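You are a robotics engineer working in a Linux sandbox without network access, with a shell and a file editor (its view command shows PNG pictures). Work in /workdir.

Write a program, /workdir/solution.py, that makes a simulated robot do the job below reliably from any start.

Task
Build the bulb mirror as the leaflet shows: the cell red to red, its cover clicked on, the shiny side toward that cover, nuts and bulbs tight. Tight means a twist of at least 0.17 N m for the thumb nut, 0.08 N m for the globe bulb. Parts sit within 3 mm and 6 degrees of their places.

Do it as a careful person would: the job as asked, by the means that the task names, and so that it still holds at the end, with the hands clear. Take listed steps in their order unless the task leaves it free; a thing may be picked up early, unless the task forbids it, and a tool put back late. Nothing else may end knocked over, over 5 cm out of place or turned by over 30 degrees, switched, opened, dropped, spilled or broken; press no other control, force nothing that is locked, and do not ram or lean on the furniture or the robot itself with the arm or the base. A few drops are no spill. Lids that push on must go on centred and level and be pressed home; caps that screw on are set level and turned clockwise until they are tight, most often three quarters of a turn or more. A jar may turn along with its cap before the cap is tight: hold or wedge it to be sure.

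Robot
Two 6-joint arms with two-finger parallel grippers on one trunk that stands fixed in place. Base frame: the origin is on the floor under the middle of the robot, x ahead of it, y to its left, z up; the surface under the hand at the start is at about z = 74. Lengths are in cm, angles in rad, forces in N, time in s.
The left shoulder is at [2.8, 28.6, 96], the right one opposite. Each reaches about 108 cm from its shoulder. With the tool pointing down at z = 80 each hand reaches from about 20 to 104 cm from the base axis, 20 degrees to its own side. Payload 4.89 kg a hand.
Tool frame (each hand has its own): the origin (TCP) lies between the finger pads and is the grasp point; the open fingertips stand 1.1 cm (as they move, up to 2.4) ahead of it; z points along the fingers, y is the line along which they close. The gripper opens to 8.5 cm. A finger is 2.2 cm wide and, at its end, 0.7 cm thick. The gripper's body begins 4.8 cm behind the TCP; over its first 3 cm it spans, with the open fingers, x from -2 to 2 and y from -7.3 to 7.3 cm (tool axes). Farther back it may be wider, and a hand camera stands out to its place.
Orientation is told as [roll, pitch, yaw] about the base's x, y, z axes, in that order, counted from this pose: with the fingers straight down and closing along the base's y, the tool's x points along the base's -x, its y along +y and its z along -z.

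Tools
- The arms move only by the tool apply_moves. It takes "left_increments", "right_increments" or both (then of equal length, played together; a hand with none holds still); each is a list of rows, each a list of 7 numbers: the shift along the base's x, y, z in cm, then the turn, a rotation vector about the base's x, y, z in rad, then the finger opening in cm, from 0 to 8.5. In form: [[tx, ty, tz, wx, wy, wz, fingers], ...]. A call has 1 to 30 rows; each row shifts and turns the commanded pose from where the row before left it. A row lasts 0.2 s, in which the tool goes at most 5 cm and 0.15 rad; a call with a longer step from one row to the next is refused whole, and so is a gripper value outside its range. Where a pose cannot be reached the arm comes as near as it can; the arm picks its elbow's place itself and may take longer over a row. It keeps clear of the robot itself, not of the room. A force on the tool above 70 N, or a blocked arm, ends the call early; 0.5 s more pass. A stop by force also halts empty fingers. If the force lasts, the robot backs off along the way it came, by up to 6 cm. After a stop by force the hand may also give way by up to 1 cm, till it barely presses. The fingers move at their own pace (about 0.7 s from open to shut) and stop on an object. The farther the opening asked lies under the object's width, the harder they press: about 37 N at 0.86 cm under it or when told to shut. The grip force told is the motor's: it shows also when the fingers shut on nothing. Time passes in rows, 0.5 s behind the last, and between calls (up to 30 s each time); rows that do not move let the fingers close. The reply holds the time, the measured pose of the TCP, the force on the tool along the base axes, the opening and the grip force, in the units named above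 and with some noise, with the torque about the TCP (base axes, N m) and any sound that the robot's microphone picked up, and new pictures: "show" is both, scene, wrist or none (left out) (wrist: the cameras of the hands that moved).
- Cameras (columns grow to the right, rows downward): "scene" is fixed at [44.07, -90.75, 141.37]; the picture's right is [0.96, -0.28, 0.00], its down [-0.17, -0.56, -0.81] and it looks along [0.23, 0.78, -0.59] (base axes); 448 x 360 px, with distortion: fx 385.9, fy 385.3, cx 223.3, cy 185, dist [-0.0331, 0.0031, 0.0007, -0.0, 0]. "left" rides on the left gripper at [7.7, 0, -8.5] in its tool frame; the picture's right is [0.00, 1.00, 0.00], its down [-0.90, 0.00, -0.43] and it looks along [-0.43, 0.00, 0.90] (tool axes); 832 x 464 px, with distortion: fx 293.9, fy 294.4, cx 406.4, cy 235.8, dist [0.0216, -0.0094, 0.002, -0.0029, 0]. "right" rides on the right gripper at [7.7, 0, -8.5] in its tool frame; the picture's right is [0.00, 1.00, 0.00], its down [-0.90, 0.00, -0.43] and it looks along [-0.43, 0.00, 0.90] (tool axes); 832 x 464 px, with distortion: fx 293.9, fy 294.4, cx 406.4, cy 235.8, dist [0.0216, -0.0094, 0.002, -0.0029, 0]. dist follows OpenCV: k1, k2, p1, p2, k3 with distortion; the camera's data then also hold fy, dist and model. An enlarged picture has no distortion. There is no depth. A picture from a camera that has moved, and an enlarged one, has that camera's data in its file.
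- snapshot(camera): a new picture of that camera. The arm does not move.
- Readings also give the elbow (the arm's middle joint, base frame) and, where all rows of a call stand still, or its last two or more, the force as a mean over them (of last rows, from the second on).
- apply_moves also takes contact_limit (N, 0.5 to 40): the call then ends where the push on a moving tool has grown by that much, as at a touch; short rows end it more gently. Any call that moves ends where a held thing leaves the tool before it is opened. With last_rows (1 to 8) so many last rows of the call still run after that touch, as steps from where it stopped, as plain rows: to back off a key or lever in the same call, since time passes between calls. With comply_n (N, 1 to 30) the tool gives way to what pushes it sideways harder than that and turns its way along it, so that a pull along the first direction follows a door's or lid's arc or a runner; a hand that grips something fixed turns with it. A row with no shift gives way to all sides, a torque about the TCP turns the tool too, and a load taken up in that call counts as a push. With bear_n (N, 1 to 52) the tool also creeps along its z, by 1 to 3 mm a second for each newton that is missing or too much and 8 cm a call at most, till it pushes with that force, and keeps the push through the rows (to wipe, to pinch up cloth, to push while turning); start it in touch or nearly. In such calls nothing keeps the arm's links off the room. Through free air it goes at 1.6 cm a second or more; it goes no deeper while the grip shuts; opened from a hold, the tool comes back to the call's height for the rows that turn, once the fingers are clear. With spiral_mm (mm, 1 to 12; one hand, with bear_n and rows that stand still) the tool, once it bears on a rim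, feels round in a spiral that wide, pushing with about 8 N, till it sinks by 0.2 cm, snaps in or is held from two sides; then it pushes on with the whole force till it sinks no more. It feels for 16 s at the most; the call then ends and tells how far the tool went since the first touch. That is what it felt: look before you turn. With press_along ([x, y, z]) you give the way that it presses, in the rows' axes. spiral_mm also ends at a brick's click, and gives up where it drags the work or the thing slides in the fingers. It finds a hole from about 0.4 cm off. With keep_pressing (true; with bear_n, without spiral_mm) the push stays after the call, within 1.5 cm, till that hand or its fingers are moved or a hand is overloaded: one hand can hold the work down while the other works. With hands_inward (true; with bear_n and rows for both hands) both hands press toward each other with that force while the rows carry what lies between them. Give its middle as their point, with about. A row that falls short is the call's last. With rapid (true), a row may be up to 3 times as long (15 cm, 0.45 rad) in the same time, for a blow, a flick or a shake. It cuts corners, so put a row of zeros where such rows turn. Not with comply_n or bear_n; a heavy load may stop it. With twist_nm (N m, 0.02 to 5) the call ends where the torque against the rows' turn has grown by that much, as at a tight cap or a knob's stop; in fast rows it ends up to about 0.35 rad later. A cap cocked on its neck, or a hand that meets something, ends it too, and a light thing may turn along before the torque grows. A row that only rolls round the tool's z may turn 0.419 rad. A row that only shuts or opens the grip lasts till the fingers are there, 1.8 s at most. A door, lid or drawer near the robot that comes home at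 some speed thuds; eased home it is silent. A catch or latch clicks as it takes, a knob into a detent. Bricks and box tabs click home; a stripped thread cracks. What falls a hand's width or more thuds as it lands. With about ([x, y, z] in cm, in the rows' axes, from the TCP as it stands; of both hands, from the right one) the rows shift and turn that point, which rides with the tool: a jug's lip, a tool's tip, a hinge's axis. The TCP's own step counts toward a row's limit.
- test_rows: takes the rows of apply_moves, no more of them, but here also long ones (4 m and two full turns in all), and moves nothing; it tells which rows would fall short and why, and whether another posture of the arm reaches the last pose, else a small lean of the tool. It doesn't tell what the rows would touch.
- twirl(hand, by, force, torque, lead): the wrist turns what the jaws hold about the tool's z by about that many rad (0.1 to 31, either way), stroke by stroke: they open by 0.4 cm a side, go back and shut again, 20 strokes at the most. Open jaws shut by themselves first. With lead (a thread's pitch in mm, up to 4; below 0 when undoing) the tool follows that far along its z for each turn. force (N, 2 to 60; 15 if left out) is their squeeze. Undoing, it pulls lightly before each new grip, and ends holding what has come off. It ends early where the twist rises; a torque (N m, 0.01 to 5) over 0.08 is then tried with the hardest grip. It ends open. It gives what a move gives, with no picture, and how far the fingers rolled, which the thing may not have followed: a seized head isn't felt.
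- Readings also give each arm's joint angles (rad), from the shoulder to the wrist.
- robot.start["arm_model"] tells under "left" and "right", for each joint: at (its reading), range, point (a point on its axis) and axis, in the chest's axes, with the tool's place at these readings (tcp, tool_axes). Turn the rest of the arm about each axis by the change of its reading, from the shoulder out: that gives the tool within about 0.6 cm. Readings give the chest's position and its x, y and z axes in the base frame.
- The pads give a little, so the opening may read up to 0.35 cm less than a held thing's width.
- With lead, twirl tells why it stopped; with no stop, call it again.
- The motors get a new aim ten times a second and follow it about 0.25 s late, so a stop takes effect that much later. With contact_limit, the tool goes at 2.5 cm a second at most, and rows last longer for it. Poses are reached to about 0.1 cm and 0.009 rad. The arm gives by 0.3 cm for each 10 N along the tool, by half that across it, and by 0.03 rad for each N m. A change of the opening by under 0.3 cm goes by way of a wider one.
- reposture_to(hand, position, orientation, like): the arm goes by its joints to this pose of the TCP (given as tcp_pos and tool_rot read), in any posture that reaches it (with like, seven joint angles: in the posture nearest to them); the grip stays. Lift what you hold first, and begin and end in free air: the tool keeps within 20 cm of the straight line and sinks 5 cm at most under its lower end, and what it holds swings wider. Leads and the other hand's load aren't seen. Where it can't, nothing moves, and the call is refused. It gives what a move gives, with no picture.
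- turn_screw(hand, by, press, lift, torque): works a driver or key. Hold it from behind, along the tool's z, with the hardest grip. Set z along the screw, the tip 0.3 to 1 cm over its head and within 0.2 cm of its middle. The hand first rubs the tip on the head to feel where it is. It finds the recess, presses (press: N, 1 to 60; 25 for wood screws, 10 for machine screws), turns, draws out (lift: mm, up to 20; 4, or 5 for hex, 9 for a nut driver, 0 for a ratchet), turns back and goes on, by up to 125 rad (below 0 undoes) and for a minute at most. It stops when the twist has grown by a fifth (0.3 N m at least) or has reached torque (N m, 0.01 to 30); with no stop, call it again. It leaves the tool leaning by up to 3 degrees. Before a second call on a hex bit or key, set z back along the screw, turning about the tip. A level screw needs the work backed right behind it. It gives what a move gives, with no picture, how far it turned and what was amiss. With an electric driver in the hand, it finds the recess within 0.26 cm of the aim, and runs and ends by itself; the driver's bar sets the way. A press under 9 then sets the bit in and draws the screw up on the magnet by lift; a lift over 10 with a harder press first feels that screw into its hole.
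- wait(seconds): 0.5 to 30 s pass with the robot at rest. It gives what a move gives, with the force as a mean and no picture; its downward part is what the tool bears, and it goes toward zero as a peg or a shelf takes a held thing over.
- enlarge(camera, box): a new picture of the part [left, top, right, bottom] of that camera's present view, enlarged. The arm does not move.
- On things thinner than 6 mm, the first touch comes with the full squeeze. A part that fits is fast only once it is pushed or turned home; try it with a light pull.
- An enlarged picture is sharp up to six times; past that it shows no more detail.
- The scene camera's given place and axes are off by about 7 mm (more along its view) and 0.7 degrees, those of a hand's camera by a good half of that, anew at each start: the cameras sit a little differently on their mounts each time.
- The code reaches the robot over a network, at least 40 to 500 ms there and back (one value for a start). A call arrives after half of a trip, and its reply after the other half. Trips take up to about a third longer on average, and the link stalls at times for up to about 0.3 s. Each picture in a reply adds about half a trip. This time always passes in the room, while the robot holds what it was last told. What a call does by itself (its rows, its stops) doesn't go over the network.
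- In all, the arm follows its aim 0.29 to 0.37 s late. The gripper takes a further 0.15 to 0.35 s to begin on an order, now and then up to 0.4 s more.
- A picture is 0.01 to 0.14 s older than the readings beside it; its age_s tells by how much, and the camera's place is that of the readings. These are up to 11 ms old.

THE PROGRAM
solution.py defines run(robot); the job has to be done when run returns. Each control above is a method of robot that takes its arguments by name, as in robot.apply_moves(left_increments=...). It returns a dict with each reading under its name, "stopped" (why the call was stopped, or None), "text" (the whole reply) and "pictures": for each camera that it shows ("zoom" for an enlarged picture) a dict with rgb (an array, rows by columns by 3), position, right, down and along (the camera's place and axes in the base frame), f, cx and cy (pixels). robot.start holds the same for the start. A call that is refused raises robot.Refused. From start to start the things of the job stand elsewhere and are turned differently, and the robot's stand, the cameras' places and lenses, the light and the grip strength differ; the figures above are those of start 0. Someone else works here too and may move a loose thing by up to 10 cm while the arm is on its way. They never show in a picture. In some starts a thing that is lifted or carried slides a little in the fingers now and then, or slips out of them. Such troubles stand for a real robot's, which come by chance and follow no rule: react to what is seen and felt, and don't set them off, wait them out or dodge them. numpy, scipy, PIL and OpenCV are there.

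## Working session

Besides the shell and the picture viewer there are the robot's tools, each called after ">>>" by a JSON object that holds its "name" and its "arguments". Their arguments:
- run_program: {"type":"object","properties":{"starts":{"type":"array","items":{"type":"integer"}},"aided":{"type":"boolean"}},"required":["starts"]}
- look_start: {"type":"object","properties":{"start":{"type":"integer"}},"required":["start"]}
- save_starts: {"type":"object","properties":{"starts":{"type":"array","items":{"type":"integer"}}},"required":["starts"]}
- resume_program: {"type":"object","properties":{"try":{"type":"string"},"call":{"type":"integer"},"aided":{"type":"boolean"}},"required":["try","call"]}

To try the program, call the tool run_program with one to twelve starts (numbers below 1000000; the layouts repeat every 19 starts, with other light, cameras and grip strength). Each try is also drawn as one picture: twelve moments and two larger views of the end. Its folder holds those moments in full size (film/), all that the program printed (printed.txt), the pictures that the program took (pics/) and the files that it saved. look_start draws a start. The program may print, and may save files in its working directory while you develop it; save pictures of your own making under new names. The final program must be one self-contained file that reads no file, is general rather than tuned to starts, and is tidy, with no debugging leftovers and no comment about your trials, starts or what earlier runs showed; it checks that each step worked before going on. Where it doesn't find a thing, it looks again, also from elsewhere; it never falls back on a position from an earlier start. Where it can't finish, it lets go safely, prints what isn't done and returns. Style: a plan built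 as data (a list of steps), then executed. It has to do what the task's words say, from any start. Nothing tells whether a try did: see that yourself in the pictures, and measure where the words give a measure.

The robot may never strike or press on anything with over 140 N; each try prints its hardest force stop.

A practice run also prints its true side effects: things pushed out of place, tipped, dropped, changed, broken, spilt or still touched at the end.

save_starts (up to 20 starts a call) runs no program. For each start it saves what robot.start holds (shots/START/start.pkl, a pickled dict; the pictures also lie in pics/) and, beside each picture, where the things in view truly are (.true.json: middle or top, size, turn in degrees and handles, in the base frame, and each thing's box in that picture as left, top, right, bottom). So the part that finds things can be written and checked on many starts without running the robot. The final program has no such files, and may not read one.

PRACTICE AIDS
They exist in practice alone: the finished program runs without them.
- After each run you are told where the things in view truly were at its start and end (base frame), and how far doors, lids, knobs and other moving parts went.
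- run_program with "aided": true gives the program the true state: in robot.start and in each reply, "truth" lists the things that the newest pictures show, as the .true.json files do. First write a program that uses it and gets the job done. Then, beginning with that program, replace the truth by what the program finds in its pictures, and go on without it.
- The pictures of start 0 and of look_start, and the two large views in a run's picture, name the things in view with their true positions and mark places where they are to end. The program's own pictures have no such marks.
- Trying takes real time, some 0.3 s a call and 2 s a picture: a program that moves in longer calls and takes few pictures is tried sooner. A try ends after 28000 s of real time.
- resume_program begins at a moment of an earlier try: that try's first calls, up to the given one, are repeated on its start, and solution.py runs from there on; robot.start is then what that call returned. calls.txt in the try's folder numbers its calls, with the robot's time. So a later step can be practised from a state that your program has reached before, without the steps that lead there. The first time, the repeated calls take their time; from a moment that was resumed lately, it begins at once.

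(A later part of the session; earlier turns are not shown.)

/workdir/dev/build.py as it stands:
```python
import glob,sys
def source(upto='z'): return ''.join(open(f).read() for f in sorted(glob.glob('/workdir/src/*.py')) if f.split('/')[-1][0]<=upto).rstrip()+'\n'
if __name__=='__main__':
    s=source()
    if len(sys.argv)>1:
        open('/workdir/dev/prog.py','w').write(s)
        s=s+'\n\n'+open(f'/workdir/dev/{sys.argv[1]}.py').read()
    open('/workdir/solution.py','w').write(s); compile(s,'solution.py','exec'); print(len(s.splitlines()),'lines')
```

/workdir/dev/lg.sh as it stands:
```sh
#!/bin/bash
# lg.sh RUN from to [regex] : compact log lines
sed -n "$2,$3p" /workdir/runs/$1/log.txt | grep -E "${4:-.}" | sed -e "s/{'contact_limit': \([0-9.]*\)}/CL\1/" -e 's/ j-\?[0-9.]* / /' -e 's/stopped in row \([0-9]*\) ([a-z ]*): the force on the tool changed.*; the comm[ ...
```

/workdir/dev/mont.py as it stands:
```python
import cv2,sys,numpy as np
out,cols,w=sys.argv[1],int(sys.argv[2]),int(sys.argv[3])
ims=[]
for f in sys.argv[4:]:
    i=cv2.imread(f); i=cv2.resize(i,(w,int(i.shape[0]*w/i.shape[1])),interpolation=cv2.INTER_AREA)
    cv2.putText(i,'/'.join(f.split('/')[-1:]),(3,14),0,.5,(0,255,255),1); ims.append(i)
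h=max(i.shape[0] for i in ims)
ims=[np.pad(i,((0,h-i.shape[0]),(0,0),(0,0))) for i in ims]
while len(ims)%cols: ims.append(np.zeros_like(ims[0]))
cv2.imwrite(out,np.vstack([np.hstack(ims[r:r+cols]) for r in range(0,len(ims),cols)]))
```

```bash
cd /workdir; cat src/b_models.py; cat dev/fake.py; cat dev/ed.py
```

```text
# ---------------------------------------------------------------- shapes
BOX, ROD, BALL = range(3)
NONE = np.zeros(3)
GLOBE = 3.04 * EZ  # the middle of a bulb's globe


class Model:
    """A rigid shape: its solids, the edges that show in pictures, and spots of known colour."""

    def __init__(self, detail=0.25):
        self.detail = detail
        self.solids = np.zeros((0, 8))  # kind, middle, half size, rounding
        self.edges = np.zeros((0, 13))  # point, direction, normals of the two faces, rounding
        self.balls = []
        self.spots = np.zeros((0, 6))  # point, normal (none: it shows from all sides)
        self.colours = np.zeros(0, str)

    def solid(self, low, high, kind=BOX, rounding=0.0):
        low, high = np.minimum(low, high), np.maximum(low, high)
        self.solids = np.vstack([self.solids, np.r_[kind, (low + high) / 2, (high - low) / 2, rounding]])

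    def edge(self, points, direction, first, second, rounding=0.0):
        columns = [np.broadcast_to(vector, points.shape) for vector in (points, direction, first, second)]
        self.edges = np.vstack([self.edges, np.column_stack(columns + [np.full(len(points), rounding)])])

    def line(self, start, end, first, second=None, rounding=0.0):
        """A straight edge between two faces; with one face, a marking on it."""
        start, way = np.array(start, float), np.subtract(end, start)
        count = int(np.clip(norm(way) / self.detail, 3, 20))
        margin = min(0.25, 0.12 / norm(way))
        share = margin + (1 - 2 * margin) * (np.arange(count) + 0.5) / count
        self.edge(start + share[:, None] * way, unit(way), first, first if second is None else second, rounding)

    def ring(self, middle, radius, normal, rim=False, rounding=0.0, count=24):
        """A circle on a face: the rim of a cylinder, or the mouth of a hole."""
        out = circle(count)
        points = middle + (radius - rounding) * out - rounding * normal
        self.edge(points, np.cross(EZ, out), normal, out if rim else normal, rounding)

    def box(self, low, high, rounding=0.0, standing=False):
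        """A box with its edges; those that a standing box stands on lie in shadow and are left out."""
        self.solid(low, high, BOX, rounding)
        middle, half = np.add(low, high) / 2, np.abs(np.subtract(high, low)) / 2 - rounding
        for along, a, b in product(range(3), (-1, 1), (-1, 1)):
            first, second, way = a * np.eye(3)[along - 2], b * np.eye(3)[along - 1], half * np.eye(3)[along]
            if not (standing and (first + second)[2] < 0):
                point = middle + half * (first + second)
                self.line(point - way, point + way, first, second, rounding)

    def rod(self, x, y, bottom, top, radius, rims=(), rounding=0.0):
        self.solid([x - radius, y - radius, bottom], [x + radius, y + radius, top], ROD, rounding)
        for start, end in ((bottom, top), (top, bottom)):
            self.line([x, y, start], [x, y, end], NONE, rounding=radius)
        for side in rims:
            self.ring(np.array([x, y, top if side > 0 else bottom]), radius, side * EZ, True, rounding)

    def ball(self, middle, radius):
        self.solid(middle - radius, middle + radius, BALL)
        self.balls.append((middle, radius))

    def paint(self, colour, points, normal=NONE):
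        points = np.array(points, float)
        self.spots = np.vstack([self.spots, np.hstack([points, np.broadcast_to(normal, points.shape)])])
        self.colours = np.append(self.colours, [colour] * len(points))

    @lru_cache(maxsize=None)
    def skin(self, spacing):
        """Points all over the solids' surfaces."""
        points = []
        for kind, middle, half in zip(self.solids[:, 0], self.solids[:, 1:4], self.solids[:, 4:7]):
            step = max(spacing, half.max() / 12, np.median(half) / 2.5)
            cube = lattice(*[np.linspace(-1, 1, int(np.ceil(2 * size / step)) + 1) for size in half])
            cube = cube[np.abs(cube).max(1) == 1]
            if kind == ROD:
                cube[:, :2] = unit(cube[:, :2]) * np.abs(cube[:, :2]).max(1, keepdims=True)
            points.append(middle + half * (unit(cube) if kind == BALL else cube))
        return np.vstack(points)

    def outline(self, eye):
        """The edges that face an eye: points, directions, outward normals, and which are on the silhouette."""
        points, ways, first, second = (self.edges[:, k:k + 3] for k in (0, 3, 6, 9))
        rounding = self.edges[:, 12]
        sight = unit(points - eye)
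        out = unit(np.cross(ways, sight))
        out *= np.where(((first + second) * out).sum(1) < 0, -1, 1)[:, None]
        facing = np.sort([(first * sight).sum(1), (second * sight).sum(1)], 0)
        outer = ~first.any(1) | ((facing[0] < -0.06) & (facing[1] > 0))
        shown = outer | ((rounding == 0) & (facing[1] < -0.1))
        found = [((points + out * rounding[:, None])[shown], ways[shown], out[shown], outer[shown])]
        for middle, radius in self.balls:
            sight, ratio = unit(middle - eye), radius / norm(middle - eye)
            across = unit(np.cross(sight, [0.6, 0.64, 0.48]))
            out = circle(40) @ np.array([across, np.cross(sight, across), sight]) * np.sqrt(1 - ratio ** 2) - ratio * sight
            found.append((middle + radius * out, unit(np.cross(sight, out)), out, np.ones(40, bool)))
        return [np.concatenate(column) for column in zip(*found)]


class Solids:
    """The solids of several models, each at its pose."""

    def __init__(self, placed, margin=0.0):
        placed = list(placed)
        rows = np.vstack([np.zeros((0, 8))] + [model.solids for model, _ in placed])
        poses = np.array([pose for model, pose in placed for _ in model.solids]).reshape(-1, 4, 4)
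        self.kind, self.half, self.rounding = rows[:, 0], rows[:, 4:7] + margin, rows[:, 7]
        self.axes = poses[:, :3, :3]
        self.middle = (poses @ np.c_[rows[:, 1:4], np.ones(len(rows))][..., None])[:, :3, 0]

    def __add__(self, other):
        both = Solids([])
        vars(both).update({name: np.concatenate([column, vars(other)[name]]) for name, column in vars(self).items()})
        return both

    def distance(self, points, far=3.0):
        """How far each point is from the nearest solid, up to far."""
        flat = points.reshape(-1, 3)
        nearest = np.full(len(flat), far)
        extent = (np.abs(self.axes) @ self.half[..., None])[..., 0] + far
        near = ((self.middle + extent > flat.min(0)) & (self.middle - extent < flat.max(0))).all(1)
        for k in np.flatnonzero(near):
            close = np.flatnonzero((np.abs(flat - self.middle[k]) < extent[k]).all(1))
            local, half = np.abs((flat[close] - self.middle[k]) @ self.axes[k]), self.half[k]
            if self.kind[k] == BOX:
                over = local - half
            elif self.kind[k] == ROD:
                over = np.c_[norm(local[:, :2]) - half[0], local[:, 2] - half[2]]
            else:
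                over = norm(local)[:, None] - half[0]
            nearest[close] = np.minimum(nearest[close], norm(np.maximum(over, 0)) + np.minimum(over.max(1), 0))
        return nearest.reshape(points.shape[:-1])

    def hides(self, points, eye, grow):
        """Which points are hidden from the eye by the solids, grown by a margin."""
        if not len(points) or not len(self.kind):
            return np.zeros(len(points), bool)
        way = points.mean(0) - eye
        along = np.clip((self.middle - eye) @ way / (way @ way), 0, 1)
        near = norm(eye + along[:, None] * way - self.middle) < norm(self.half) + norm(points - eye - way).max() + 1
        kind, axes = self.kind[near, None], self.axes[near]
        half = (self.half + grow - 0.42 * self.rounding[:, None] * (grow < 0))[near, None]
        start, ray = (points - self.middle[near, None]) @ axes, (eye - points) @ axes + 1e-9
        ends = (-half - start) / ray, (half - start) / ray
        enter, leave = np.minimum(*ends).max(2), np.maximum(*ends).min(2)
        across = np.where(kind[..., None] == ROD, [1, 1, 0], 1)
        start, ray = start * across, ray * across
        length = (ray * ray).sum(2)
        closest = -(start * ray).sum(2) / length
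        inside = closest ** 2 - ((start * start).sum(2) - half[..., 0] ** 2) / length
        chord = np.where(kind == BOX, np.inf, np.sqrt(np.maximum(inside, 0)))
        enter, leave = np.maximum(enter, closest - chord), np.minimum(leave, closest + chord)
        return ((leave > np.maximum(enter, 0)) & (enter < 1)).any(0)


def tip_reach(opening):
    """How far the fingertips stand ahead of the TCP."""
    return float(np.interp(opening, (2, 3.3, 5, 6, 8.5), (2.42, 2.33, 2.1, 1.9, 1.1)))


@lru_cache(maxsize=None)
def gripper_model(opening):
    model, tip, pad = Model(), tip_reach(opening), opening / 2
    for side in (-1, 1):
        model.solid([-1.1, side * pad, tip - 3.75], [1.1, side * (pad + 0.7), tip])
        model.solid([-1.1, side * (pad + 0.7), tip - 4.3], [1.1, side * (pad + 1.4), tip - 0.65])
        model.solid([-2, side * pad, -4.8], [2, side * (pad + 3.3), tip - 4.3])
    model.solid([-2, -7.4, -10], [2, 7.4, -4.8])
    model.solid([-3.75, -3.75, -16], [3.75, 3.75, -8], ROD)
    model.solid([-5.5, -1.5, -12.3], [-3, 1.5, -8.5])
    return model


def camera_model():
    model = Model()
    model.solid([3, -2, -12], [9.3, 2, -8])
    return model


def foot_model():
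    model = Model()
    model.box([-11.8, -4.5, 0], [11.8, 4.5, 2.2], 0.42, standing=True)
    for side in (-1, 1):
        model.rod(10 * side, 2, 3.2, 14.3, 0.3)
        model.rod(10 * side, 2, 14.3, 16.0, 0.29)
        model.solid([10 * side - 0.25, 1.75, 16], [10 * side + 0.25, 2.25, 16.3], ROD)
        model.box([3.345 * side, -3.69, 2.2], [3.635 * side, -1.11, 3.9], 0.11, standing=True)
        model.solid([1.8 * side, -3.6, 2.2], [2.4 * side, -1.2, 3.6])
        model.solid([9.3 * side, 0.7, 2.2], [10.7 * side, 3.3, 3.0])
        for end in (-1, 1):
            model.line([5 * side + 0.09 * end, -2.4 + 0.09 * side, 2.21], [5 * side + 0.5 * end, -2.4 + 0.09 * side, 2.21], EZ)
            model.line([5 * side + 0.09 * end, -2.4 - 0.09 * side, 2.21], [5 * side + 0.5 * end, -2.4 - 0.09 * side, 2.21], EZ)
    model.paint("white", lattice((-11, -7.5, 7.5, 11), (-3.6, -1), [2.2]))
    model.paint("white", lattice((-7.5, -4, 0, 4, 7.5), (0.5, 3.6), [2.2]))
    model.paint("red", lattice([3.49], (-3.1, -2.4, -1.7), (3.0, 3.6)))
    model.paint("dark", lattice([-3.49], (-3.1, -2.4, -1.7), [3.3]))
    return model


def cell_model():
    model = Model()
    model.rod(0, 0, -3.2, 3.2, 0.9, (-1, 1), 0.05)
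    model.edge(0.9 * circle(32) + 2.06 * EZ, np.cross(EZ, circle(32)), circle(32), circle(32))
    model.paint("teal", lattice([0], [0], np.linspace(-2.7, 1.2, 6)))
    model.paint("red", lattice([0], [0], (2.5, 2.8)))
    return model


def cover_model():
    model = Model()
    model.box([-4, -1.65, 0], [4, 1.65, 2.3])
    model.solid([-3.8, -1.45, 2.3], [3.8, 1.45, 2.5])
    for side in (-1, 1):
        for z, normal in ((2.5, EZ), (0, -EZ)):
            model.line([-3.8, 1.45 * side, z], [3.8, 1.45 * side, z], normal)
            model.line([3.8 * side, -1.45, z], [3.8 * side, 1.45, z], normal)
    model.paint("pink", lattice(np.linspace(-3.4, 3.4, 5), (-1.1, 1.1), (0.8, 1.9)))
    return model


def post_model():
    model = Model()
    model.solid([-1, -1, 0], [0.7, 1, 11])
    for z, normal in ((0, -EZ), (11, EZ)):
        model.line([-1, -1, z], [-1, 1, z], normal, -EX)
        model.line([0.71, -0.4, z], [0.71, 0.4, z], normal)
        model.ring(z * EZ, 0.52, normal)
    for side in (-1, 1):
        model.solid([0.7, 0.5 * side, 0], [1.4, side, 11])
        model.line([-1, side, 0], [-1, side, 11], -EX, side * EY)
        model.line([1.4, side, 0], [1.4, side, 11], EX, side * EY)
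        model.line([1.4, 0.315 * side, 1], [1.4, 0.315 * side, 10], EX)
        for z, normal in ((0, -EZ), (11, EZ)):
            model.line([-1, side, z], [1.4, side, z], normal, side * EY)
            model.line([1.4, side, z], [1.4, 0.55 * side, z], normal, EX)
        model.line([0.71, 0.5 * side, 11], [1.4, 0.5 * side, 11], EZ)
    model.paint("pink", lattice((-0.5, 0.7), (-0.6, 0.6), np.linspace(0.8, 10.2, 5)))
    return model


def panel_model():
    model = Model()
    model.box([-9.15, -0.25, 0], [9.15, 0.25, 10.85], 0.02)
    mirror = [[-8.88, -0.25, 0.26], [8.88, -0.25, 0.26], [8.88, -0.25, 10.6], [-8.88, -0.25, 10.6]]
    for k in range(4):
        model.line(mirror[k - 1], mirror[k], -EY)
    face = lattice((-7, -2.5, 2.5, 7), [0], (4, 6.5, 9))
    model.paint("dark", face + 0.25 * EY, EY)
    model.paint("shiny", face - 0.25 * EY, -EY)
    return model


def bar_model():
    model = Model()
    model.box([-11.4, -1.5, 0], [11.4, 1.5, 1.75])
    for x in (-10, 10):
        model.ring(np.array([x, 0, 1.75]), 0.36, EZ, count=12)
    for x in (-5.2, 0, 5.2):
        model.rod(x, 0, 1.75, 3.2, 1.13, [1], 0.05)
        model.ring(np.array([x, 0, 3.2]), 0.9, EZ, count=12)
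        model.paint("copper", [x, 0, 2.7] + 0.6 * circle(3))
    model.paint("white", lattice((-10.9, -9, -7.5, -2.6, 2.6, 7.5, 9, 10.9), (-0.9, 0.9), [1.4]))
    return model


def nut_model():
    model = Model(0.15)
    model.rod(0, 0, 0.28, 1.265, 1.235, (-1, 1))
    model.rod(0, 0, 0, 0.28, 0.7, [-1])
    model.ring(1.265 * EZ, 0.34, EZ, count=12)
    model.paint("brass", 0.8 * circle(8) + 0.8 * EZ)
    return model


def bulb_model():
    model = Model(0.1)
    model.ball(GLOBE, 1.4)
    model.rod(0, 0, 1.24, 2.0, 0.9, [-1])
    model.rod(0, 0, 0.3, 1.24, 0.7, [-1])
    model.solid([-0.4, -0.4, 0], [0.4, 0.4, 0.3], ROD)
    model.paint("cream", np.vstack([0.85 * circle(8), NONE]) + GLOBE)
    model.paint("milky", 0.55 * circle(6) + 1.4 * EZ)
    return model


def leaflet_model():
    """In the frame of its sheet, which leans back; the stand behind it is taken as solid."""
    model = Model(1.0)
    model.solid([-21, 0.05, 0], [21, 17, 30.6])
    corners = [[-21, 0, 0], [21, 0, 0], [21, 0, 30.6], [-21, 0, 30.6]]
    for k in range(4):
        model.line(corners[k - 1], corners[k], -EY)
    model.paint("paper", lattice((-20.3, -10, 0, 10, 20.3), [0], (0.7, 4, 10, 18)))
    model.paint("ground", lattice(np.linspace(-20, 20, 7), [-0.8], [-0.4]))
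    model.paint("ground", lattice((-22, 22), [0], (0, 1.5, 3, 6)))
    return model


def tray_model(furniture):
    model = Model(0.5)
    model.solid([-12, -12, 0], [12, 12, 0.5])
    for side in (-1, 1):
        model.solid([11.5 * side, -12, 0], [12 * side, 12, 0.9])
        model.solid([-12, 11.5 * side, 0], [12, 12 * side, 0.9])
        model.line([12 * side, -11.3, 0.7], [12 * side, 11.3, 0.7], EZ)
        model.line([-11.3, 12 * side, 0.7], [11.3, 12 * side, 0.7], EZ)
        if furniture == "cups":
            model.solid([6.1 * side - 0.3, 0.3, 0.5], [6.1 * side + 0.3, 0.9, 1.6], ROD)
            for y in (-7.8, -5.6):
                model.solid([2.05 * side - 6.15, y, 0.5], [2.05 * side - 5.85, y + 0.2, 1.1])
        else:
            model.box([7.2 * side, -8.3, 0.5], [8.2 * side, -4.1, 1.5], standing=True)
            model.solid([4.6 * side, 8.6, 0.5], [6.4 * side, 9.8, 3.5])
    for x in (-7.2, 0, 7.2) if furniture == "cups" else ():
        model.rod(x, 7.7, 0.5, 2, 1.2, [1])
        model.ring(np.array([x, 7.7, 2]), 0.85, EZ, count=12)
    model.paint("tray", lattice(np.linspace(-11, 11, 5), np.linspace(-11, 11, 5), [0.5]))
    return model


"logic test: kinematic robot, perfect vision"
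from t_post import *
import cur,traceback
def scene_of(s):
    f=f'/workdir/tmp/full{s}.pkl'; K={k.name:k for k in vars(cur).values() if isinstance(k,Kind)}
    if not os.path.exists(f'/workdir/runs/009_start{s}'):
        NAMES['mirror panel']=PANEL; T=[]
        for u in truth(s):
            k=NAMES[u['name']]; c=np.array(u['centre']); R=turned(EZ,u['yaw'])
            if k is LEAFLET: t=Thing(k,frame(c)@R@frame([0,-9.65,-13.3])@turned(EX,-30))
            else:
                t=Thing(k,R@k.rests[0] if k is CELL else R); sk=t.skin(); t.pose=shifted(t.pose,c-(sk.min(0)+sk.max(0))/2)
            T.append(t)
        x=min(t.skin()[:,0].min() for t in T)-3; return np.array([x,-70.]),np.array([x+82,70.]),T
    if not os.path.exists(f):
        V,S,A=prep(s)
        for anyhow in (False,True):
          for kind,n in((COVER,1),(PANEL,1),(POST,2),(BAR,1),(CELL,1),(BULB,3),(NUT,2)):
            n-=sum(p.kind is kind for p in S.loose)
            if n: S.find_parts(kind,A,n,anyhow)
        pickle.dump((S.low,S.high,[(t.kind.name,t.pose) for t in S.things]),open(f,'wb'))
    low,high,T=pickle.load(open(f,'rb')); return low,high,[Thing(K[n],p) for n,p in T]
class Fake:
    class Refused(Exception): pass
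    def __init__(s,n):
        s.start=pickle.load(open(f'/workdir/shots/{n}/start.pkl','rb')); s.r=dict(s.start); s.t=0; s.calls=s.pics=0; s.turned={}
    def bind(s,b): s.b=b; s.pose={h.side:h.pose for h in b.hands}
    def out(s,**k):
        for h,p in s.pose.items():
            s.r[h+'_tcp_pos']=p[:3,3].round(2); s.r[h+'_tool_rot']=Rotation.from_matrix(p[:3,:3]@DOWN).as_euler('xyz').round(3)
        s.calls+=1; return {**s.r,'stopped':None,**k}
    def snapshot(s,camera):
        h=[h for h in s.b.hands if h.side==camera][0]; c=s.pose[camera]@h.mount; s.pics+=1; s.t+=.5
        p=dict(s.start['pictures'][camera],position=c[:3,3],right=c[:3,0],down=c[:3,1],along=c[:3,2]); return s.out(pictures={camera:p,'zoom':p})
    def enlarge(s,camera,box):
        assert 0<=box[0]<box[2]<=832 and 0<=box[1]<box[3]<=464,box
        return s.snapshot(camera)
    def wait(s,seconds): s.t+=seconds; return s.out()
    def apply_moves(s,contact_limit=None,twist_nm=None,**k):
        (name,rows),=[(a,b) for a,b in k.items() if a.endswith('ments')]; side=name.split('_')[0]; h=[h for h in s.b.hands if h.side==side][0]; rows=np.array(rows); assert 1<=len(rows)<=30
        P=[]; p=s.pose[side]; stop=None; sc=s.b.scene; s.t+=.9
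        for r in rows:
            lim=.419 if norm(np.cross(r[3:6],p[:3,2]))<.01 else .15
            if norm(r[:3])>5 or norm(r[3:6])>lim or not 0<=r[6]<=8.5: print('REFUSED',r); raise s.Refused(str(r))
            p=frame(p[:3,3]+r[:3],rot(r[3:6])@p[:3,:3]); s.t+=.2
            if h.load and contact_limit and r[2]<0:
                t=Thing(h.load.kind,p@h.held); floor=t.skin()[:,2].min()-TABLE
                for st in PLAN:
                    seat=s.b.seats(st)[0]
                    if st.kind is t.kind and norm(Thing(t.kind,seat).middle[:2]-t.middle[:2])<1: floor=t.middle[2]-Thing(t.kind,seat).middle[2]
                if floor<0: p=shifted(p,-floor*EZ); stop='contact'; s.b.link.sounds='x'
            if twist_nm:
                key=len(sc.built); s.turned[key]=s.turned.get(key,0)-r[5]; th=PLAN[key-1].kind.thread
                if s.turned[key]>th.start/th.pitch*6.283: stop='twist'
            P.append(p)
            if stop: break
        s.pose[side]=p; P=np.array(P); j,ok=h.arm.solve(P)
        if not ok.all() or np.abs(j[:,5]).max()>3.05 or np.abs(np.diff(j,axis=0)).max(initial=0)>.6: print('  !! reach',side,ok.mean(),np.abs(j[:,5]).max())
        near=[t for t in sc.things if t.kind.holds and min(norm(carry(t.pose@a,o.point)-carry(p,[0,0,1.6])) for o in t.kind.holds for a in t.kind.alike[:2])<1.5]
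        room=min(hand_room(s.b.scene.obstacles(near+[h.load])+Solids(h.other.bulk()),P,rows[-1,6] if not h.load else h.hold.width).min(),1) if len(P)>1 and norm(rows[:,:6]).max()>0 else 1
        if room<-.05: print('  !! room',side,round(room,2),p[:3,3],[f.name for f in traceback.extract_stack()][-7:-3])
        w=rows[-1,6]; f=0
        for t in near+[h.load]*bool(h.load):
            o=max(t.kind.holds,key=lambda o:abs((p@h.held if t is h.load else t.pose)[:3,o.across]@p[:3,1]))
            if w<o.width: w,f=o.width-.03,min(37,37*(o.width-rows[-1,6]))
        s.r[side+'_grip_width']=w; s.r[side+'_finger_force']=f; s.r[side+'_moment']=[0,0,.3*(len(rows)==1 and f>0)]
        return s.out(stopped=stop)
def test(n):
    low,high,T=scene_of(n); robot=Fake(n); print('=====',n,len(T))
    cur.fit=lambda *a,**k:Fit(np.eye(4),100,100,1); cur.edge_tally=lambda *a:(100,100); cur.calibrate=lambda *a:None; Camera.balance=lambda *a:None
    def table(s,v): s.low,s.high=low,high
    def furn(s,a): s.furniture=s.furniture or [t for t in T if t.kind in(LEAFLET,BULB_TRAY,FRAME_TRAY)]
    def foot(s,a): s.built=s.built or [t for t in T if t.kind is FOOT]; return True
    def parts(b,a): b.scene.loose=[t for t in T if t.kind.holds and t not in b.scene.built]
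    Scene.find_table,Scene.find_furniture,Scene.find_foot,Builder.find_parts=table,furn,foot,parts; Scene.chart=lambda s,v:None
    def init(b,r): INIT(b,r); r.bind(b)
    def plan(sc,hands,part,*a):
        t0=time.time(); g=PG(sc,hands,part,*a)
        print(f'  grasp {part.kind.name}',g and f'{g.hand.side} cost {g.cost:.2f} hold{part.kind.holds.index(g.hold)} open {g.opening:.1f} lean {lean(part.pose@g.tool):.2f}/{lean(g.target@g.tool):.2f}',f'{time.time()-t0:.1f}s t={robot.t:.0f} calls {robot.calls} pics {robot.pics} cpu {time.time()-T0:.0f}'); return g
    Builder.__init__=init; cur.plan_grasp=plan; T0=time.time(); cur.print=lambda m:m.startswith('Done') or print(m)
    try: run(robot)
    except Exception: traceback.print_exc()
    print(f'end t={robot.t:.0f} calls {robot.calls} pics {robot.pics} cpu {time.time()-T0:.0f}')
INIT,PG=Builder.__init__,plan_grasp
if __name__=='__main__':
    if sys.argv[1]=='prep':
        for n in map(int,sys.argv[2:]):
            T=scene_of(n)[2]; tr=truth(n); NAMES['mirror panel']=PANEL; o=''
            for t in T[4:]:
                sk=t.skin(); c=(sk.min(0)+sk.max(0))/2; d=min([norm(u['centre']-c) for u in tr if NAMES[u['name']] is t.kind]+[99])
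                if d>.6: o+=f' {t.kind.name} {d:.1f}'
            print(n,len(T),o,flush=True)
    else:
        for n in map(int,sys.argv[1:]): test(n)
def sub(f,a,b,n=1):
    f='/workdir/src/'+f if '/' not in f else f
    s=open(f).read(); assert s.count(a)>=1,(f,a[:60]); assert n==0 or s.count(a)==n,(f,a[:60],s.count(a)); open(f,'w').write(s.replace(a,b))
def cut(f,a,z,b):
    f='/workdir/src/'+f if '/' not in f else f
    s=open(f).read(); i=s.index(a); j=s.index(z,i) if z else len(s); open(f,'w').write(s[:i]+b+s[j:])
```

```bash
cd /workdir; ls runs | tail -12; grep -n "^56[0-9] \|^59[0-9] " runs/016_start22/log.txt | head -3; cat dev/und.py dev/lib.py | head -80
```

```text
012_start2
012_start8
013_start0
014_start0
015_start19
015_start21
015_start27
015_start32
016_start20
016_start22
016_start23
016_start24
772:560 r enlarge [336, 164, 475, 243] choose_part>inspect>look
776:561 t1039 r 14r  [48.21, -41.7, 107.85] e0.40/0.003 F[0.8, 0.0, 0.2] M[-0.01, -0.01, 0.0] w8.52/0.1 j-2.091 park>leave>follow  
777:562 t1044 l 21r  [31.58, -16.44, 84.37] e0.40/0.006 F[-0.1, -0.3, -1.2] M[-0.01, -0.01, 0.0] w4.28/0.1 j-0.094 take_hold>travel>follow  
"load dumps of a run with the current source"
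from lib import *
import cur
KINDS={k.name:k for k in vars(cur).values() if isinstance(k,Kind)}
class U(pickle.Unpickler):
    def persistent_load(s,p):
        c=s.__dict__.setdefault('c',{})
        if p[0]=='kind': return KINDS[p[1]]
        if p[0]=='hold': return Hold(*p[1:])
        if p[0]=='thing': return c.setdefault(p[1],Thing(KINDS[p[2]],p[3]))
        if p[0]=='solids': o=Solids([]); vars(o).update(p[1]); return o
        if p[0]=='fit': return Fit(**p[1])
        v=View.__new__(View); v.file,v.told=p[1:3]; v.camera=c.setdefault(p[9],Camera(p[3],p[4])); v.focal,v.centre,v.distortion=p[5:8]; v.robot=Solids([]); vars(v.robot).update(p[8])
        v.rgb=cv2.imread(v.file)[...,::-1]; v.size=np.array(v.rgb.shape[1::-1]); v.cache={}; v.side=p[9]; return v
def rundir(r): return glob.glob(f'/workdir/runs/{r}')[0]
def und(r,k): return U(open(f'{rundir(r)}/dump/{k}.pkl','rb')).load()
def draw(view,things,others):
    im=np.ascontiguousarray(view.rgb[...,::-1]).copy(); e=measure_edges(view,things,others,.1)
    for u,ok in zip(view.project(e.points),e.matched): cv2.circle(im,tuple(int(a) for a in np.round(u*8)),12,(0,255,0) if ok else (0,0,255),-1,cv2.LINE_AA,3)
    h,w=im.shape[:2]; k=min(464/h,832/w); im=cv2.resize(im,None,fx=k,fy=k,interpolation=cv2.INTER_AREA); return np.pad(im,((0,464-im.shape[0]),(0,832-im.shape[1]),(0,0)))
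if __name__=='__main__':
    ims=[]
    for k in sys.argv[2:]:
        d=und(sys.argv[1],k); T=moved(d['things'],d['result'].change) if 'result' in d else d['things']
        ims+=[draw(v,T,d['others']) for v in (d['views'][-2:] if 'result' in d else d['views'])]
    sheet(ims,'/workdir/tmp/a.png',2 if len(ims)<7 else 3,832 if len(ims)<7 else 600)
import sys,json,pickle,time,glob,os; sys.path.insert(0,'/workdir/dev')
import build; open(f'/workdir/tmp/cur{os.getpid()}','w').write(build.source()); os.replace(f'/workdir/tmp/cur{os.getpid()}','/workdir/tmp/cur.py'); sys.path.insert(0,'/workdir/tmp')
from cur import *
np.set_printoptions(precision=2,suppress=True,linewidth=200)
def truth(s):
    T={}
    for c in ['scene','left','right']:
        for t in json.load(open(f'/workdir/shots/{s%19}/pics/000_{c}.true.json'))['things']: T[(t['name'],tuple(t['centre']))]=t
    return list(T.values())
MOUNT0=frame([7.68,0,-8.48],np.array([[0,1,0],[-.9023,0,-.4311],[-.4311,0,.9023]]).T)
def mkview(pic,cam,w=8.5):
    v=View(pic,cam,None); v.robot=Solids([(gripper_model(w),v.told@inverse(MOUNT0))]); return v
def overlay(view,groups,others=None):
    im=np.ascontiguousarray(view.rgb[...,::-1]).copy(); allt=[t for g in groups for t in g]+list(others or [])
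    for g in groups:
        e=measure_edges(view,g,solids_of([t for t in allt if t not in g]),.1)
        for u,ok in zip(view.project(e.points),e.matched): cv2.circle(im,tuple(int(a) for a in np.round(u*8)),8,(0,255,0) if ok else (0,0,255),-1,cv2.LINE_AA,3)
    return im
def sheet(ims,out,cols=2,w=832):
    ims=[cv2.resize(i,(w,int(w*464/832)),interpolation=cv2.INTER_AREA) for i in ims]
    while len(ims)%cols: ims.append(ims[0]*0)
    cv2.imwrite(out,np.vstack([np.hstack(ims[i:i+cols]) for i in range(0,len(ims),cols)]))
def yaw(p): return np.degrees(np.arctan2(p[1,0],p[0,0]))
```

```bash
cd /workdir; dev/lg.sh 016_start22 765 830 . 215
```

```text
556 r enlarge [323,161,462,327] screw>measure_seated>look
557 l enlarge [341,143,479,251] screw>measure_seated>look
  FIT107 foot 2v e0.82(558) c0.70 moved 0.04/0.2 at [55.93 -9.54 82.13] yaw 90.2 tilt 0.1 TRUE d[-0.03 -0.06  0.07] yaw 90.0 tilt 0 measure_seated>follow_foot>fit
  FIT108 nut 2v e0.97(97) c0.56 moved 0.07/0.6 at [ 53.93 -19.61  89.62] yaw 0.2 tilt 0.6 TRUE d[-0.03  0.01 -0.02] yaw 174.0 tilt 0 screw>measure_seated>fit
### Done: the second nut.
558 t1026 r 3r  [53.96,-19.57,96.75] e0.02/0.004 F[-0.4,0.2,0.0] M[0.03,-0.03,-0.01] w8.52/0.0 inspect>vantage>grip  
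559 t1029 r 10r  [34.01,-21.1,89.68] e0.24/0.007 F[-0.5,-0.6,-0.9] M[-0.01,-0.02,-0.02] w8.52/0.1 vantage>travel>follow  
560 r enlarge [336,164,475,243] choose_part>inspect>look
  FIT109 bulb 1v e0.94(62) c0.66 moved 0.04/4.3 at [ 31.62 -16.82  76.11] yaw 0.2 tilt 0.1 TRUE d[-0.02  0.02  0.09] yaw -176.0 tilt 0 inspect>best_reading>fit
  FIT110 bulb 9v e0.91(116) c0.84 moved 0.03/0.1 at [ 31.62 -16.84  76.13] yaw 0.2 tilt 0.1 TRUE d[-0.02  0.04  0.07] yaw -176.0 tilt 0 inspect>refine>fit
  GRASP111 bulb left cost 0.71 hold0 open 4.3 lean 0.00/0.00
561 t1039 r 14r  [48.21,-41.7,107.85] e0.40/0.003 F[0.8,0.0,0.2] M[-0.01,-0.01,0.0] w8.52/0.1 park>leave>follow  
562 t1044 l 21r  [31.58,-16.44,84.37] e0.40/0.006 F[-0.1,-0.3,-1.2] M[-0.01,-0.01,0.0] w4.28/0.1 take_hold>travel>follow  
563 l enlarge [333,195,471,280] fetch>take_hold>look
  FIT112 bulb 2v e0.93(119) c0.82 moved 0.06/0.4 at [ 31.63 -16.88  76.18] yaw 0.2 tilt 0.3 TRUE d[-0.03  0.08  0.02] yaw -176.0 tilt 0 take_hold>refine>fit
564 t1046 l 2r  [31.61,-17.02,82.88] e0.14/0.004 F[-0.3,-1.0,0.2] M[0.03,0.03,-0.01] w4.28/0.1 fetch>take_hold  
565 t1049 l 11r CL6 [31.74,-17.24,78.35] e0.38/0.004 F[0.2,0.4,0.0] M[0.01,0.01,-0.01] w4.28/0.1 fetch>take_hold  
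566 t1050 l 3r  [31.74,-17.24,78.36] e0.07/0.004 F[0.2,0.0,0.5] M[0.01,0.01,-0.04] w2.76/18.6 take_hold>pinch>grip  
567 t1052 l 5r CL15 [31.73,-17.25,79.73] e0.13/0.004 F[0.2,-0.8,-0.6] M[-0.03,0.02,0.01] w2.76/18.6 fetch>lift  
568 t1053 l 3r  [31.66,-17.19,81.28] e0.08/0.004 F[0.9,-0.6,-0.4] M[0.02,0.02,0.0] w2.76/18.1 fetch>lift  
569 t1058 l 17r  [53.96,-9.33,97.59] e0.22/0.007 F[-0.6,-0.4,-0.2] M[-0.01,-0.03,-0.01] w2.76/19.0 insert>travel>follow  
570 l enlarge [334,232,473,347] insert>measure_load>look
571 r enlarge [230,385,368,463] insert>measure_load>look
572 t1060 l 1r  [53.95,-9.33,97.59] e0.01/0.007 F[-0.4,0.9,-0.8] M[-0.02,-0.01,-0.02] w2.76/18.8 insert>measure_load  
573 l enlarge [334,230,473,339] insert>measure_load>look
574 r enlarge [232,385,370,463] insert>measure_load>look
575 t1063 l 1r  [53.95,-9.33,97.59] e0.01/0.007 F[-0.8,0.3,-0.6] M[0.02,-0.02,0.01] w2.76/18.2 insert>measure_load  
576 r enlarge [251,329,390,433] insert>measure_load>look
577 l enlarge [286,91,552,315] insert>measure_load>look
  FIT113 foot 2v e0.82(513) c0.72 moved 0.04/0.1 at [55.92 -9.51 82.16] yaw 90.0 tilt 0.0 TRUE d[-0.02 -0.09  0.04] yaw 90.0 tilt 0 check_foot>follow_foot>fit
578 t1067 l 4r  [54.26,-10.0,97.54] e0.15/0.004 F[-0.1,0.4,0.6] M[0.0,0.01,0.02] w2.76/19.1 insert>travel>follow  
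579 l enlarge [334,231,473,340] insert>measure_load>look
580 r enlarge [230,385,369,463] insert>measure_load>look
581 t1069 l 1r  [54.26,-10.0,97.54] e0.08/0.004 F[0.5,0.9,-0.4] M[0.01,0.0,0.0] w2.76/18.7 insert>measure_load  
582 r enlarge [251,330,390,434] insert>measure_load>look
583 l enlarge [282,97,545,319] insert>measure_load>look
  FIT114 foot 2v e0.81(520) c0.76 moved 0.01/0.0 at [55.92 -9.51 82.15] yaw 90.0 tilt 0.0 TRUE d[-0.02 -0.09  0.05] yaw 90.0 tilt 0 check_foot>follow_foot>fit
584 t1072 l 3r  [54.27,-9.92,96.13] e0.07/0.006 F[-0.3,-0.8,0.1] M[0.0,-0.05,0.03] w2.76/18.5 insert>align  
  IN bulb at [53.87 -9.54 93.87] yaw 15.0 tilt 0.2 TRUE d[-0.17  0.24  0.33] yaw -161.0 tilt 11
585 t1074 l 2r  [54.4,-9.92,95.3] e0.08/0.005 F[-0.2,0.8,-0.3] M[-0.01,0.01,-0.02] w2.76/18.9 insert>feel_in>align  
586 t1074 l 2r  [54.33,-9.86,95.33] e0.06/0.006 F[-0.1,0.6,-0.5] M[-0.02,-0.03,0.01] w2.76/18.6 insert>feel_in>align  
587 t1077 l 7r CL5 [54.3,-9.85,94.63] e0.15/0.006 F[0.9,0.4,0.3] M[0.02,0.01,-0.03] w2.76/18.6 insert>feel_in  
    part rel [ 0.04  2.02 16.15]
  IN -> True rel [0.04 0.02 0.17]
588 t1078 l 7r CL5 [54.32,-9.85,94.54] e0.65/0.005 F[0.0,-0.6,0.1] M[-0.02,0.02,0.0] w2.76/18.5 insert>press_home STOP 4  the force on the tool c 
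    part rel [ 0.04  2.   16.06]
589 t1080 l 3r  [54.32,-9.85,94.54] e0.00/0.000 F[-0.1,-0.3,-0.3] M[-0.02,0.02,0.0] w3.6/0.1 release>let_go>grip  thud
590 t1081 l 5r  [54.52,-10.02,95.9] e0.12/0.000 F[0.4,-0.3,0.2] M[0.03,-0.04,0.02] w3.6/0.1 insert>release  
591 t1083 l 4r  [55.02,-10.81,100.3] e0.18/0.000 F[-0.3,0.0,0.3] M[-0.03,0.02,-0.02] w3.6/0.2 insert>release  
592 l enlarge [297,94,531,299] measure_seated>look
593 r enlarge [252,330,390,434] measure_seated>look
  FIT115 foot 2v e0.85(424) c0.75 moved 0.05/0.1 at [55.9  -9.55 82.18] yaw 90.1 tilt 0.0 TRUE d[-0.   -0.05  0.02] yaw 90.0 tilt 0 measure_seated>follow_foot>fit
  FIT116 bulb 2v e0.47(57) c0.12 moved 0.31/2.8 at [54.04 -9.55 92.  ] yaw 15.1 tilt 2.8 TRUE d[  8.76 -10.05 -16.8 ] yaw 96.0 tilt 75 measure_seated>fit
594 r enlarge [252,330,390,434] measure_seated>look
  FIT117 foot 3v e0.88(621) c0.78 moved 0.03/0.1 at [55.9  -9.54 82.18] yaw 90.1 tilt 0.0 TRUE d[ 0.   -0.06  0.02] yaw 90.0 tilt 0 measure_seated>follow_foot>fit
  FIT118 bulb 3v e0.52(78) c0.14 moved 0.07/0.4 at [53.96 -9.53 92.27] yaw 15.1 tilt 0.4 TRUE d[  8.84 -10.07 -17.07] yaw 96.0 tilt 75 measure_seated>fit
595 t1090 l 15r  [48.3,41.96,108.0] e0.30/0.005 F[-0.1,-0.4,-0.1] M[-0.01,-0.02,0.01] w3.6/0.1 park>leave>follow  
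596 t1093 r 9r  [56.3,-13.57,105.68] e0.09/0.002 F[-0.2,-0.3,0.0] M[0.03,0.0,-0.01] w8.52/0.0 vantage>travel>follow  
597 r enlarge [338,162,477,243] choose_part>inspect>look
### The bulb is not where it was.
598 t1096 l 3r  [48.31,41.92,108.02] e0.05/0.005 F[0.2,0.6,0.3] M[0.01,-0.01,0.02] w8.53/0.2 survey>overview>grip  
599 t1098 l 6r  [50.79,44.11,112.09] e0.25/0.004 F[0.0,-0.3,-0.3] M[0.01,-0.01,0.02] w8.53/0.1 overview>travel>follow  
600 l snapshot  survey>overview>glance
601 t1104 r 27r  [50.97,-10.19,111.91] e0.21/0.006 F[0.8,-0.2,0.6] M[-0.01,0.01,-0.03] w8.52/0.1 overview>travel>follow  
602 r snapshot  survey>overview>glance
603 t1106 l 8r  [77.39,44.03,112.16] e0.42/0.006 F[0.5,-0.1,1.0] M[0.0,0.0,0.01] w8.53/0.1 overview>travel>follow  
```

```bash
cd /workdir; D=runs/016_start22/dump; python dev/mont.py tmp/a.png 2 700 $D/v570.png $D/v571.png $D/v579.png $D/v580.png; grep -n "IN bulb" runs/01[456]*/log.txt | cut -c1-170
```

```text
runs/015_start32/log.txt:752:  IN bulb at [63.06 10.85 93.76] yaw 27.1 tilt 0.1 TRUE d[ 0.04  0.05 -0.06] yaw -19.0 tilt 2
runs/015_start32/log.txt:864:  IN bulb at [63.37 16.03 93.89] yaw 42.4 tilt 0.4 TRUE d[ 0.03 -0.03  0.01] yaw 126.0 tilt 0
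runs/015_start32/log.txt:945:  IN bulb at [62.79  5.77 93.78] yaw 57.5 tilt 0.2 TRUE d[0.01 0.03 0.02] yaw -114.0 tilt 0
runs/016_start20/log.txt:854:  IN bulb at [65.76  0.02 93.84] yaw 9.5 tilt 0.5 TRUE d[ 0.04 -0.02 -0.04] yaw -83.0 tilt 0
runs/016_start20/log.txt:960:  IN bulb at [60.97 -2.03 93.87] yaw 9.2 tilt 0.5 TRUE d[ 0.03 -0.07  0.03] yaw 4.0 tilt 0
runs/016_start20/log.txt:1065:  IN bulb at [70.41  2.13 93.86] yaw 38.9 tilt 0.2 TRUE d[ 0.09 -0.03 -0.06] yaw 17.0 tilt 0
runs/016_start22/log.txt:803:  IN bulb at [53.87 -9.54 93.87] yaw 15.0 tilt 0.2 TRUE d[-0.17  0.24  0.33] yaw -161.0 tilt 11
runs/016_start22/log.txt:890:  IN bulb at [53.99 -9.55 93.74] yaw 30.3 tilt 0.2 TRUE d[0.01 0.05 0.06] yaw 140.0 tilt 0
runs/016_start22/log.txt:1004:  IN bulb at [53.84 -4.51 93.83] yaw 75.0 tilt 0.2 TRUE d[-0.04  0.11 -0.03] yaw -112.0 tilt 0
runs/016_start23/log.txt:1200:  IN bulb at [63.24  2.09 93.84] yaw 11.0 tilt 0.3 TRUE d[-0.04 -0.09  0.06] yaw -54.0 tilt 0
runs/016_start23/log.txt:1301:  IN bulb at [62.89 -3.06 93.82] yaw 40.9 tilt 0.4 TRUE d[ 0.01 -0.04 -0.02] yaw 140.0 tilt 1
runs/016_start23/log.txt:1405:  IN bulb at [63.6   7.23 93.83] yaw 55.6 tilt 0.2 TRUE d[ 0.   -0.03  0.07] yaw -21.0 tilt 0
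runs/016_start24/log.txt:852:  IN bulb at [59.03  5.67 93.78] yaw -4.9 tilt 0.3 TRUE d[-0.03  0.03  0.02] yaw -177.0 tilt 0
runs/016_start24/log.txt:959:  IN bulb at [58.36  0.56 93.81] yaw 40.3 tilt 0.2 TRUE d[ 0.04 -0.06  0.09] yaw -148.0 tilt 0
runs/016_start24/log.txt:1074:  IN bulb at [59.38 11.02 93.73] yaw 55.6 tilt 0.1 TRUE d[ 0.02 -0.12  0.07] yaw -90.0 tilt 0
```

View /workdir/tmp/a.png

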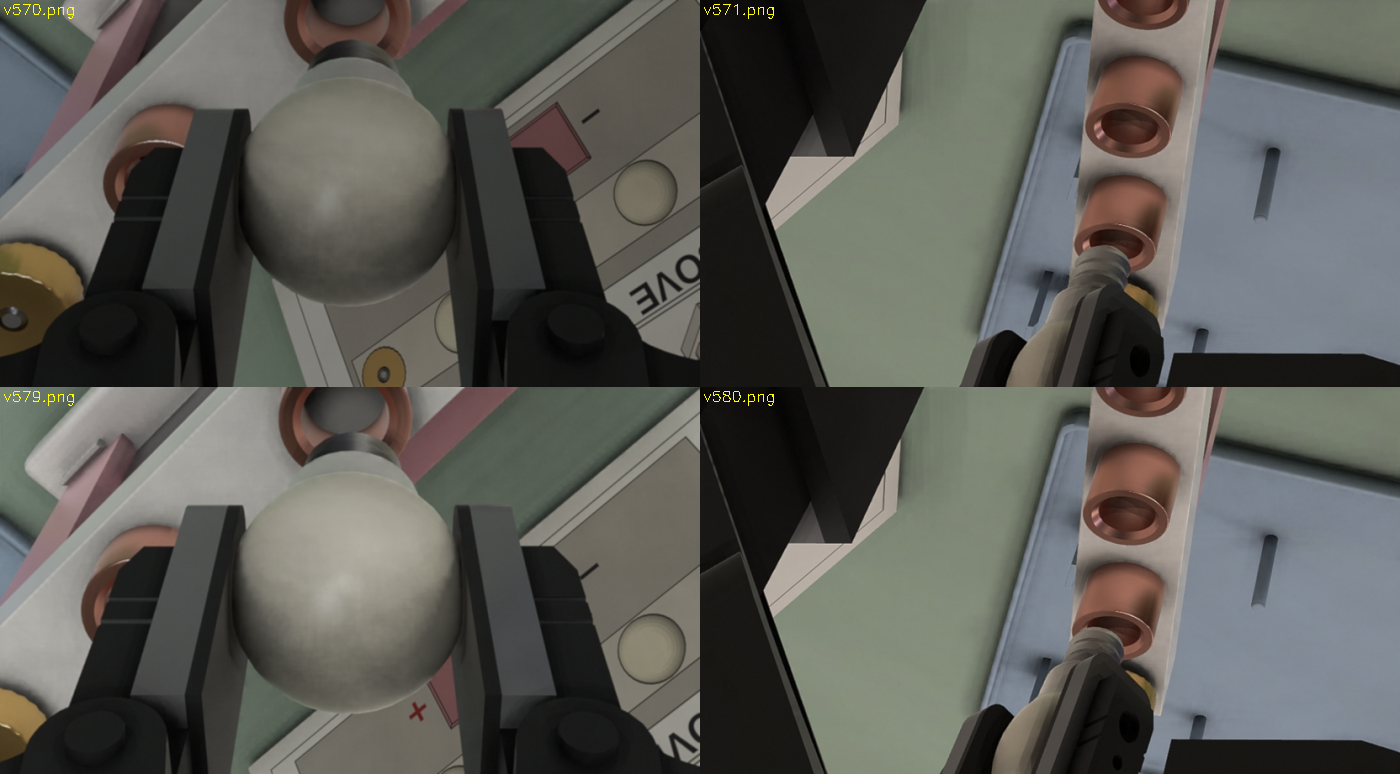

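```bash
cd /workdir; ls runs/016_start22/ ; ls runs/016_start22/pics | sed -n '1,3p;200,203p'; ls runs/016_start22/pics | grep -E "^57[0-9]|^58"; sed -n '568,572p' runs/016_start22/calls.txt | cut -c1-250; cat runs/016_start22/pics/$(ls runs/016_start22/pics | grep json | sed -n 150p) | cut -c1-600
```

```text
calls.txt
dump
film
film.png
log.txt
pics
printed.txt
solution.py
000_left.json
000_left.png
000_right.json
302_zoom.png
304_zoom.json
304_zoom.png
308_zoom.json
571_zoom.json
571_zoom.png
568 1053.4 s apply_moves
569 1057.9 s apply_moves
570 1058.0 s enlarge
571 1058.8 s enlarge
572 1059.7 s apply_moves
{"position": [48.54, -3.98, 106.12], "right": [0.7056, 0.7087, -0.0004], "down": [0.6419, -0.6389, 0.424], "along": [0.3002, -0.2995, -0.9057], "f": 1249.2, "cx": 427.6, "cy": 24.7, "age_s": 0.091}
```

```bash
cd /workdir; ls runs/016_start22/pics | grep json | tr '\n' ' ' | cut -c1-1500; echo; ls runs/016_start22/pics | wc -l; ls runs/016_start22/dump/*.png | wc -l; du -sh runs; df -h /workdir | tail -1; nproc
```

```text
000_left.json 000_right.json 000_scene.json 002_left.json 005_right.json 007_left.json 010_right.json 012_right.json 015_left.json 017_right.json 020_left.json 023_zoom.json 024_zoom.json 026_zoom.json 029_zoom.json 030_zoom.json 032_zoom.json 033_zoom.json 036_zoom.json 037_zoom.json 041_zoom.json 042_zoom.json 044_zoom.json 045_zoom.json 048_zoom.json 050_zoom.json 051_zoom.json 054_zoom.json 055_zoom.json 058_zoom.json 061_zoom.json 071_zoom.json 073_zoom.json 075_zoom.json 076_zoom.json 078_zoom.json 079_zoom.json 106_zoom.json 107_zoom.json 111_zoom.json 115_zoom.json 124_zoom.json 126_zoom.json 129_zoom.json 130_zoom.json 131_zoom.json 132_zoom.json 147_zoom.json 148_zoom.json 149_zoom.json 150_zoom.json 152_zoom.json 155_zoom.json 164_zoom.json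 167_zoom.json 169_zoom.json 170_zoom.json 171_zoom.json 172_zoom.json 183_zoom.json 184_zoom.json 185_zoom.json 189_zoom.json 191_zoom.json 200_zoom.json 202_zoom.json 205_zoom.json 206_zoom.json 207_zoom.json 208_zoom.json 220_zoom.json 221_zoom.json 222_zoom.json 223_zoom.json 226_zoom.json 228_zoom.json 229_zoom.json 237_zoom.json 238_zoom.json 240_zoom.json 241_zoom.json 242_zoom.json 243_zoom.json 257_zoom.json 258_zoom.json 261_zoom.json 262_zoom.json 265_zoom.json 267_zoom.json 268_zoom.json 276_zoom.json 277_zoom.json 279_zoom.json 280_zoom.json 281_zoom.json 282_zoom.json 299_zoom.json 300_zoom.json 301_zoom.json 302_zoom.json 304_zoom.json 308_zoom.json 316_zoom.json 318_zoom.json 320_zoom.json 321_zoom.json 330_zoom.j

422
208
2.0G	runs
/dev/vda        252G  3.6G   78G   5% /
2
```

```bash
cd /workdir; ls runs/016_start22/pics | grep -E "^5[6-9].*json" | tr '\n' ' '; for f in runs/016_start22/pics/5[78]*.json; do echo $f $(cut -c1-200 $f); done; grep -n "find_load\|def measure_load" -r dev/*.py | head; ls dev
```

```text
563_zoom.json 571_zoom.json runs/016_start22/pics/571_zoom.json {"position": [61.44, -20.12, 100.15], "right": [-0.0741, -0.9973, 0.0032], "down": [-0.8998, 0.0682, 0.4309], "along": [-0.4299, 0.0291, -0.9024], "f": 937.8, "cx": 661.3, "cy": 158.6, "age_s": 0.068}
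dev/e1.py:234:cut(H,'    def measure_load','    def lower(self','''    def measure_load(self, hand, step=None):
dev/e3.py:101:cut(H,'    def measure_load(','    def align(','''    def find_load(self, hand, views):
dev/e3.py:115:    def measure_load(self, hand, depth, step=None):
dev/e3.py:126:            result = self.find_load(hand, views)
dev/prog.py:1795:    def find_load(self, hand, views):
dev/prog.py:1809:    def measure_load(self, hand, depth, step=None):
dev/prog.py:1820:            result = self.find_load(hand, views)
__pycache__
build.py
colours.py
dbg.py
e1.py
e2.py
e3.py
e4.py
ed.py
fake.py
hook.py
lg.sh
lib.py
m_foot.py
m_foot2.py
m_foot3.py
m_parts.py
m_t.py
meas.py
mont.py
ortho.py
prog.py
t1.py
t_cls.py
t_leaf.py
t_post.py
t_scene.py
t_search.py
t_self.py
t_way.py
tab.py
tight.sh
traw.py
und.py
xp.py
```

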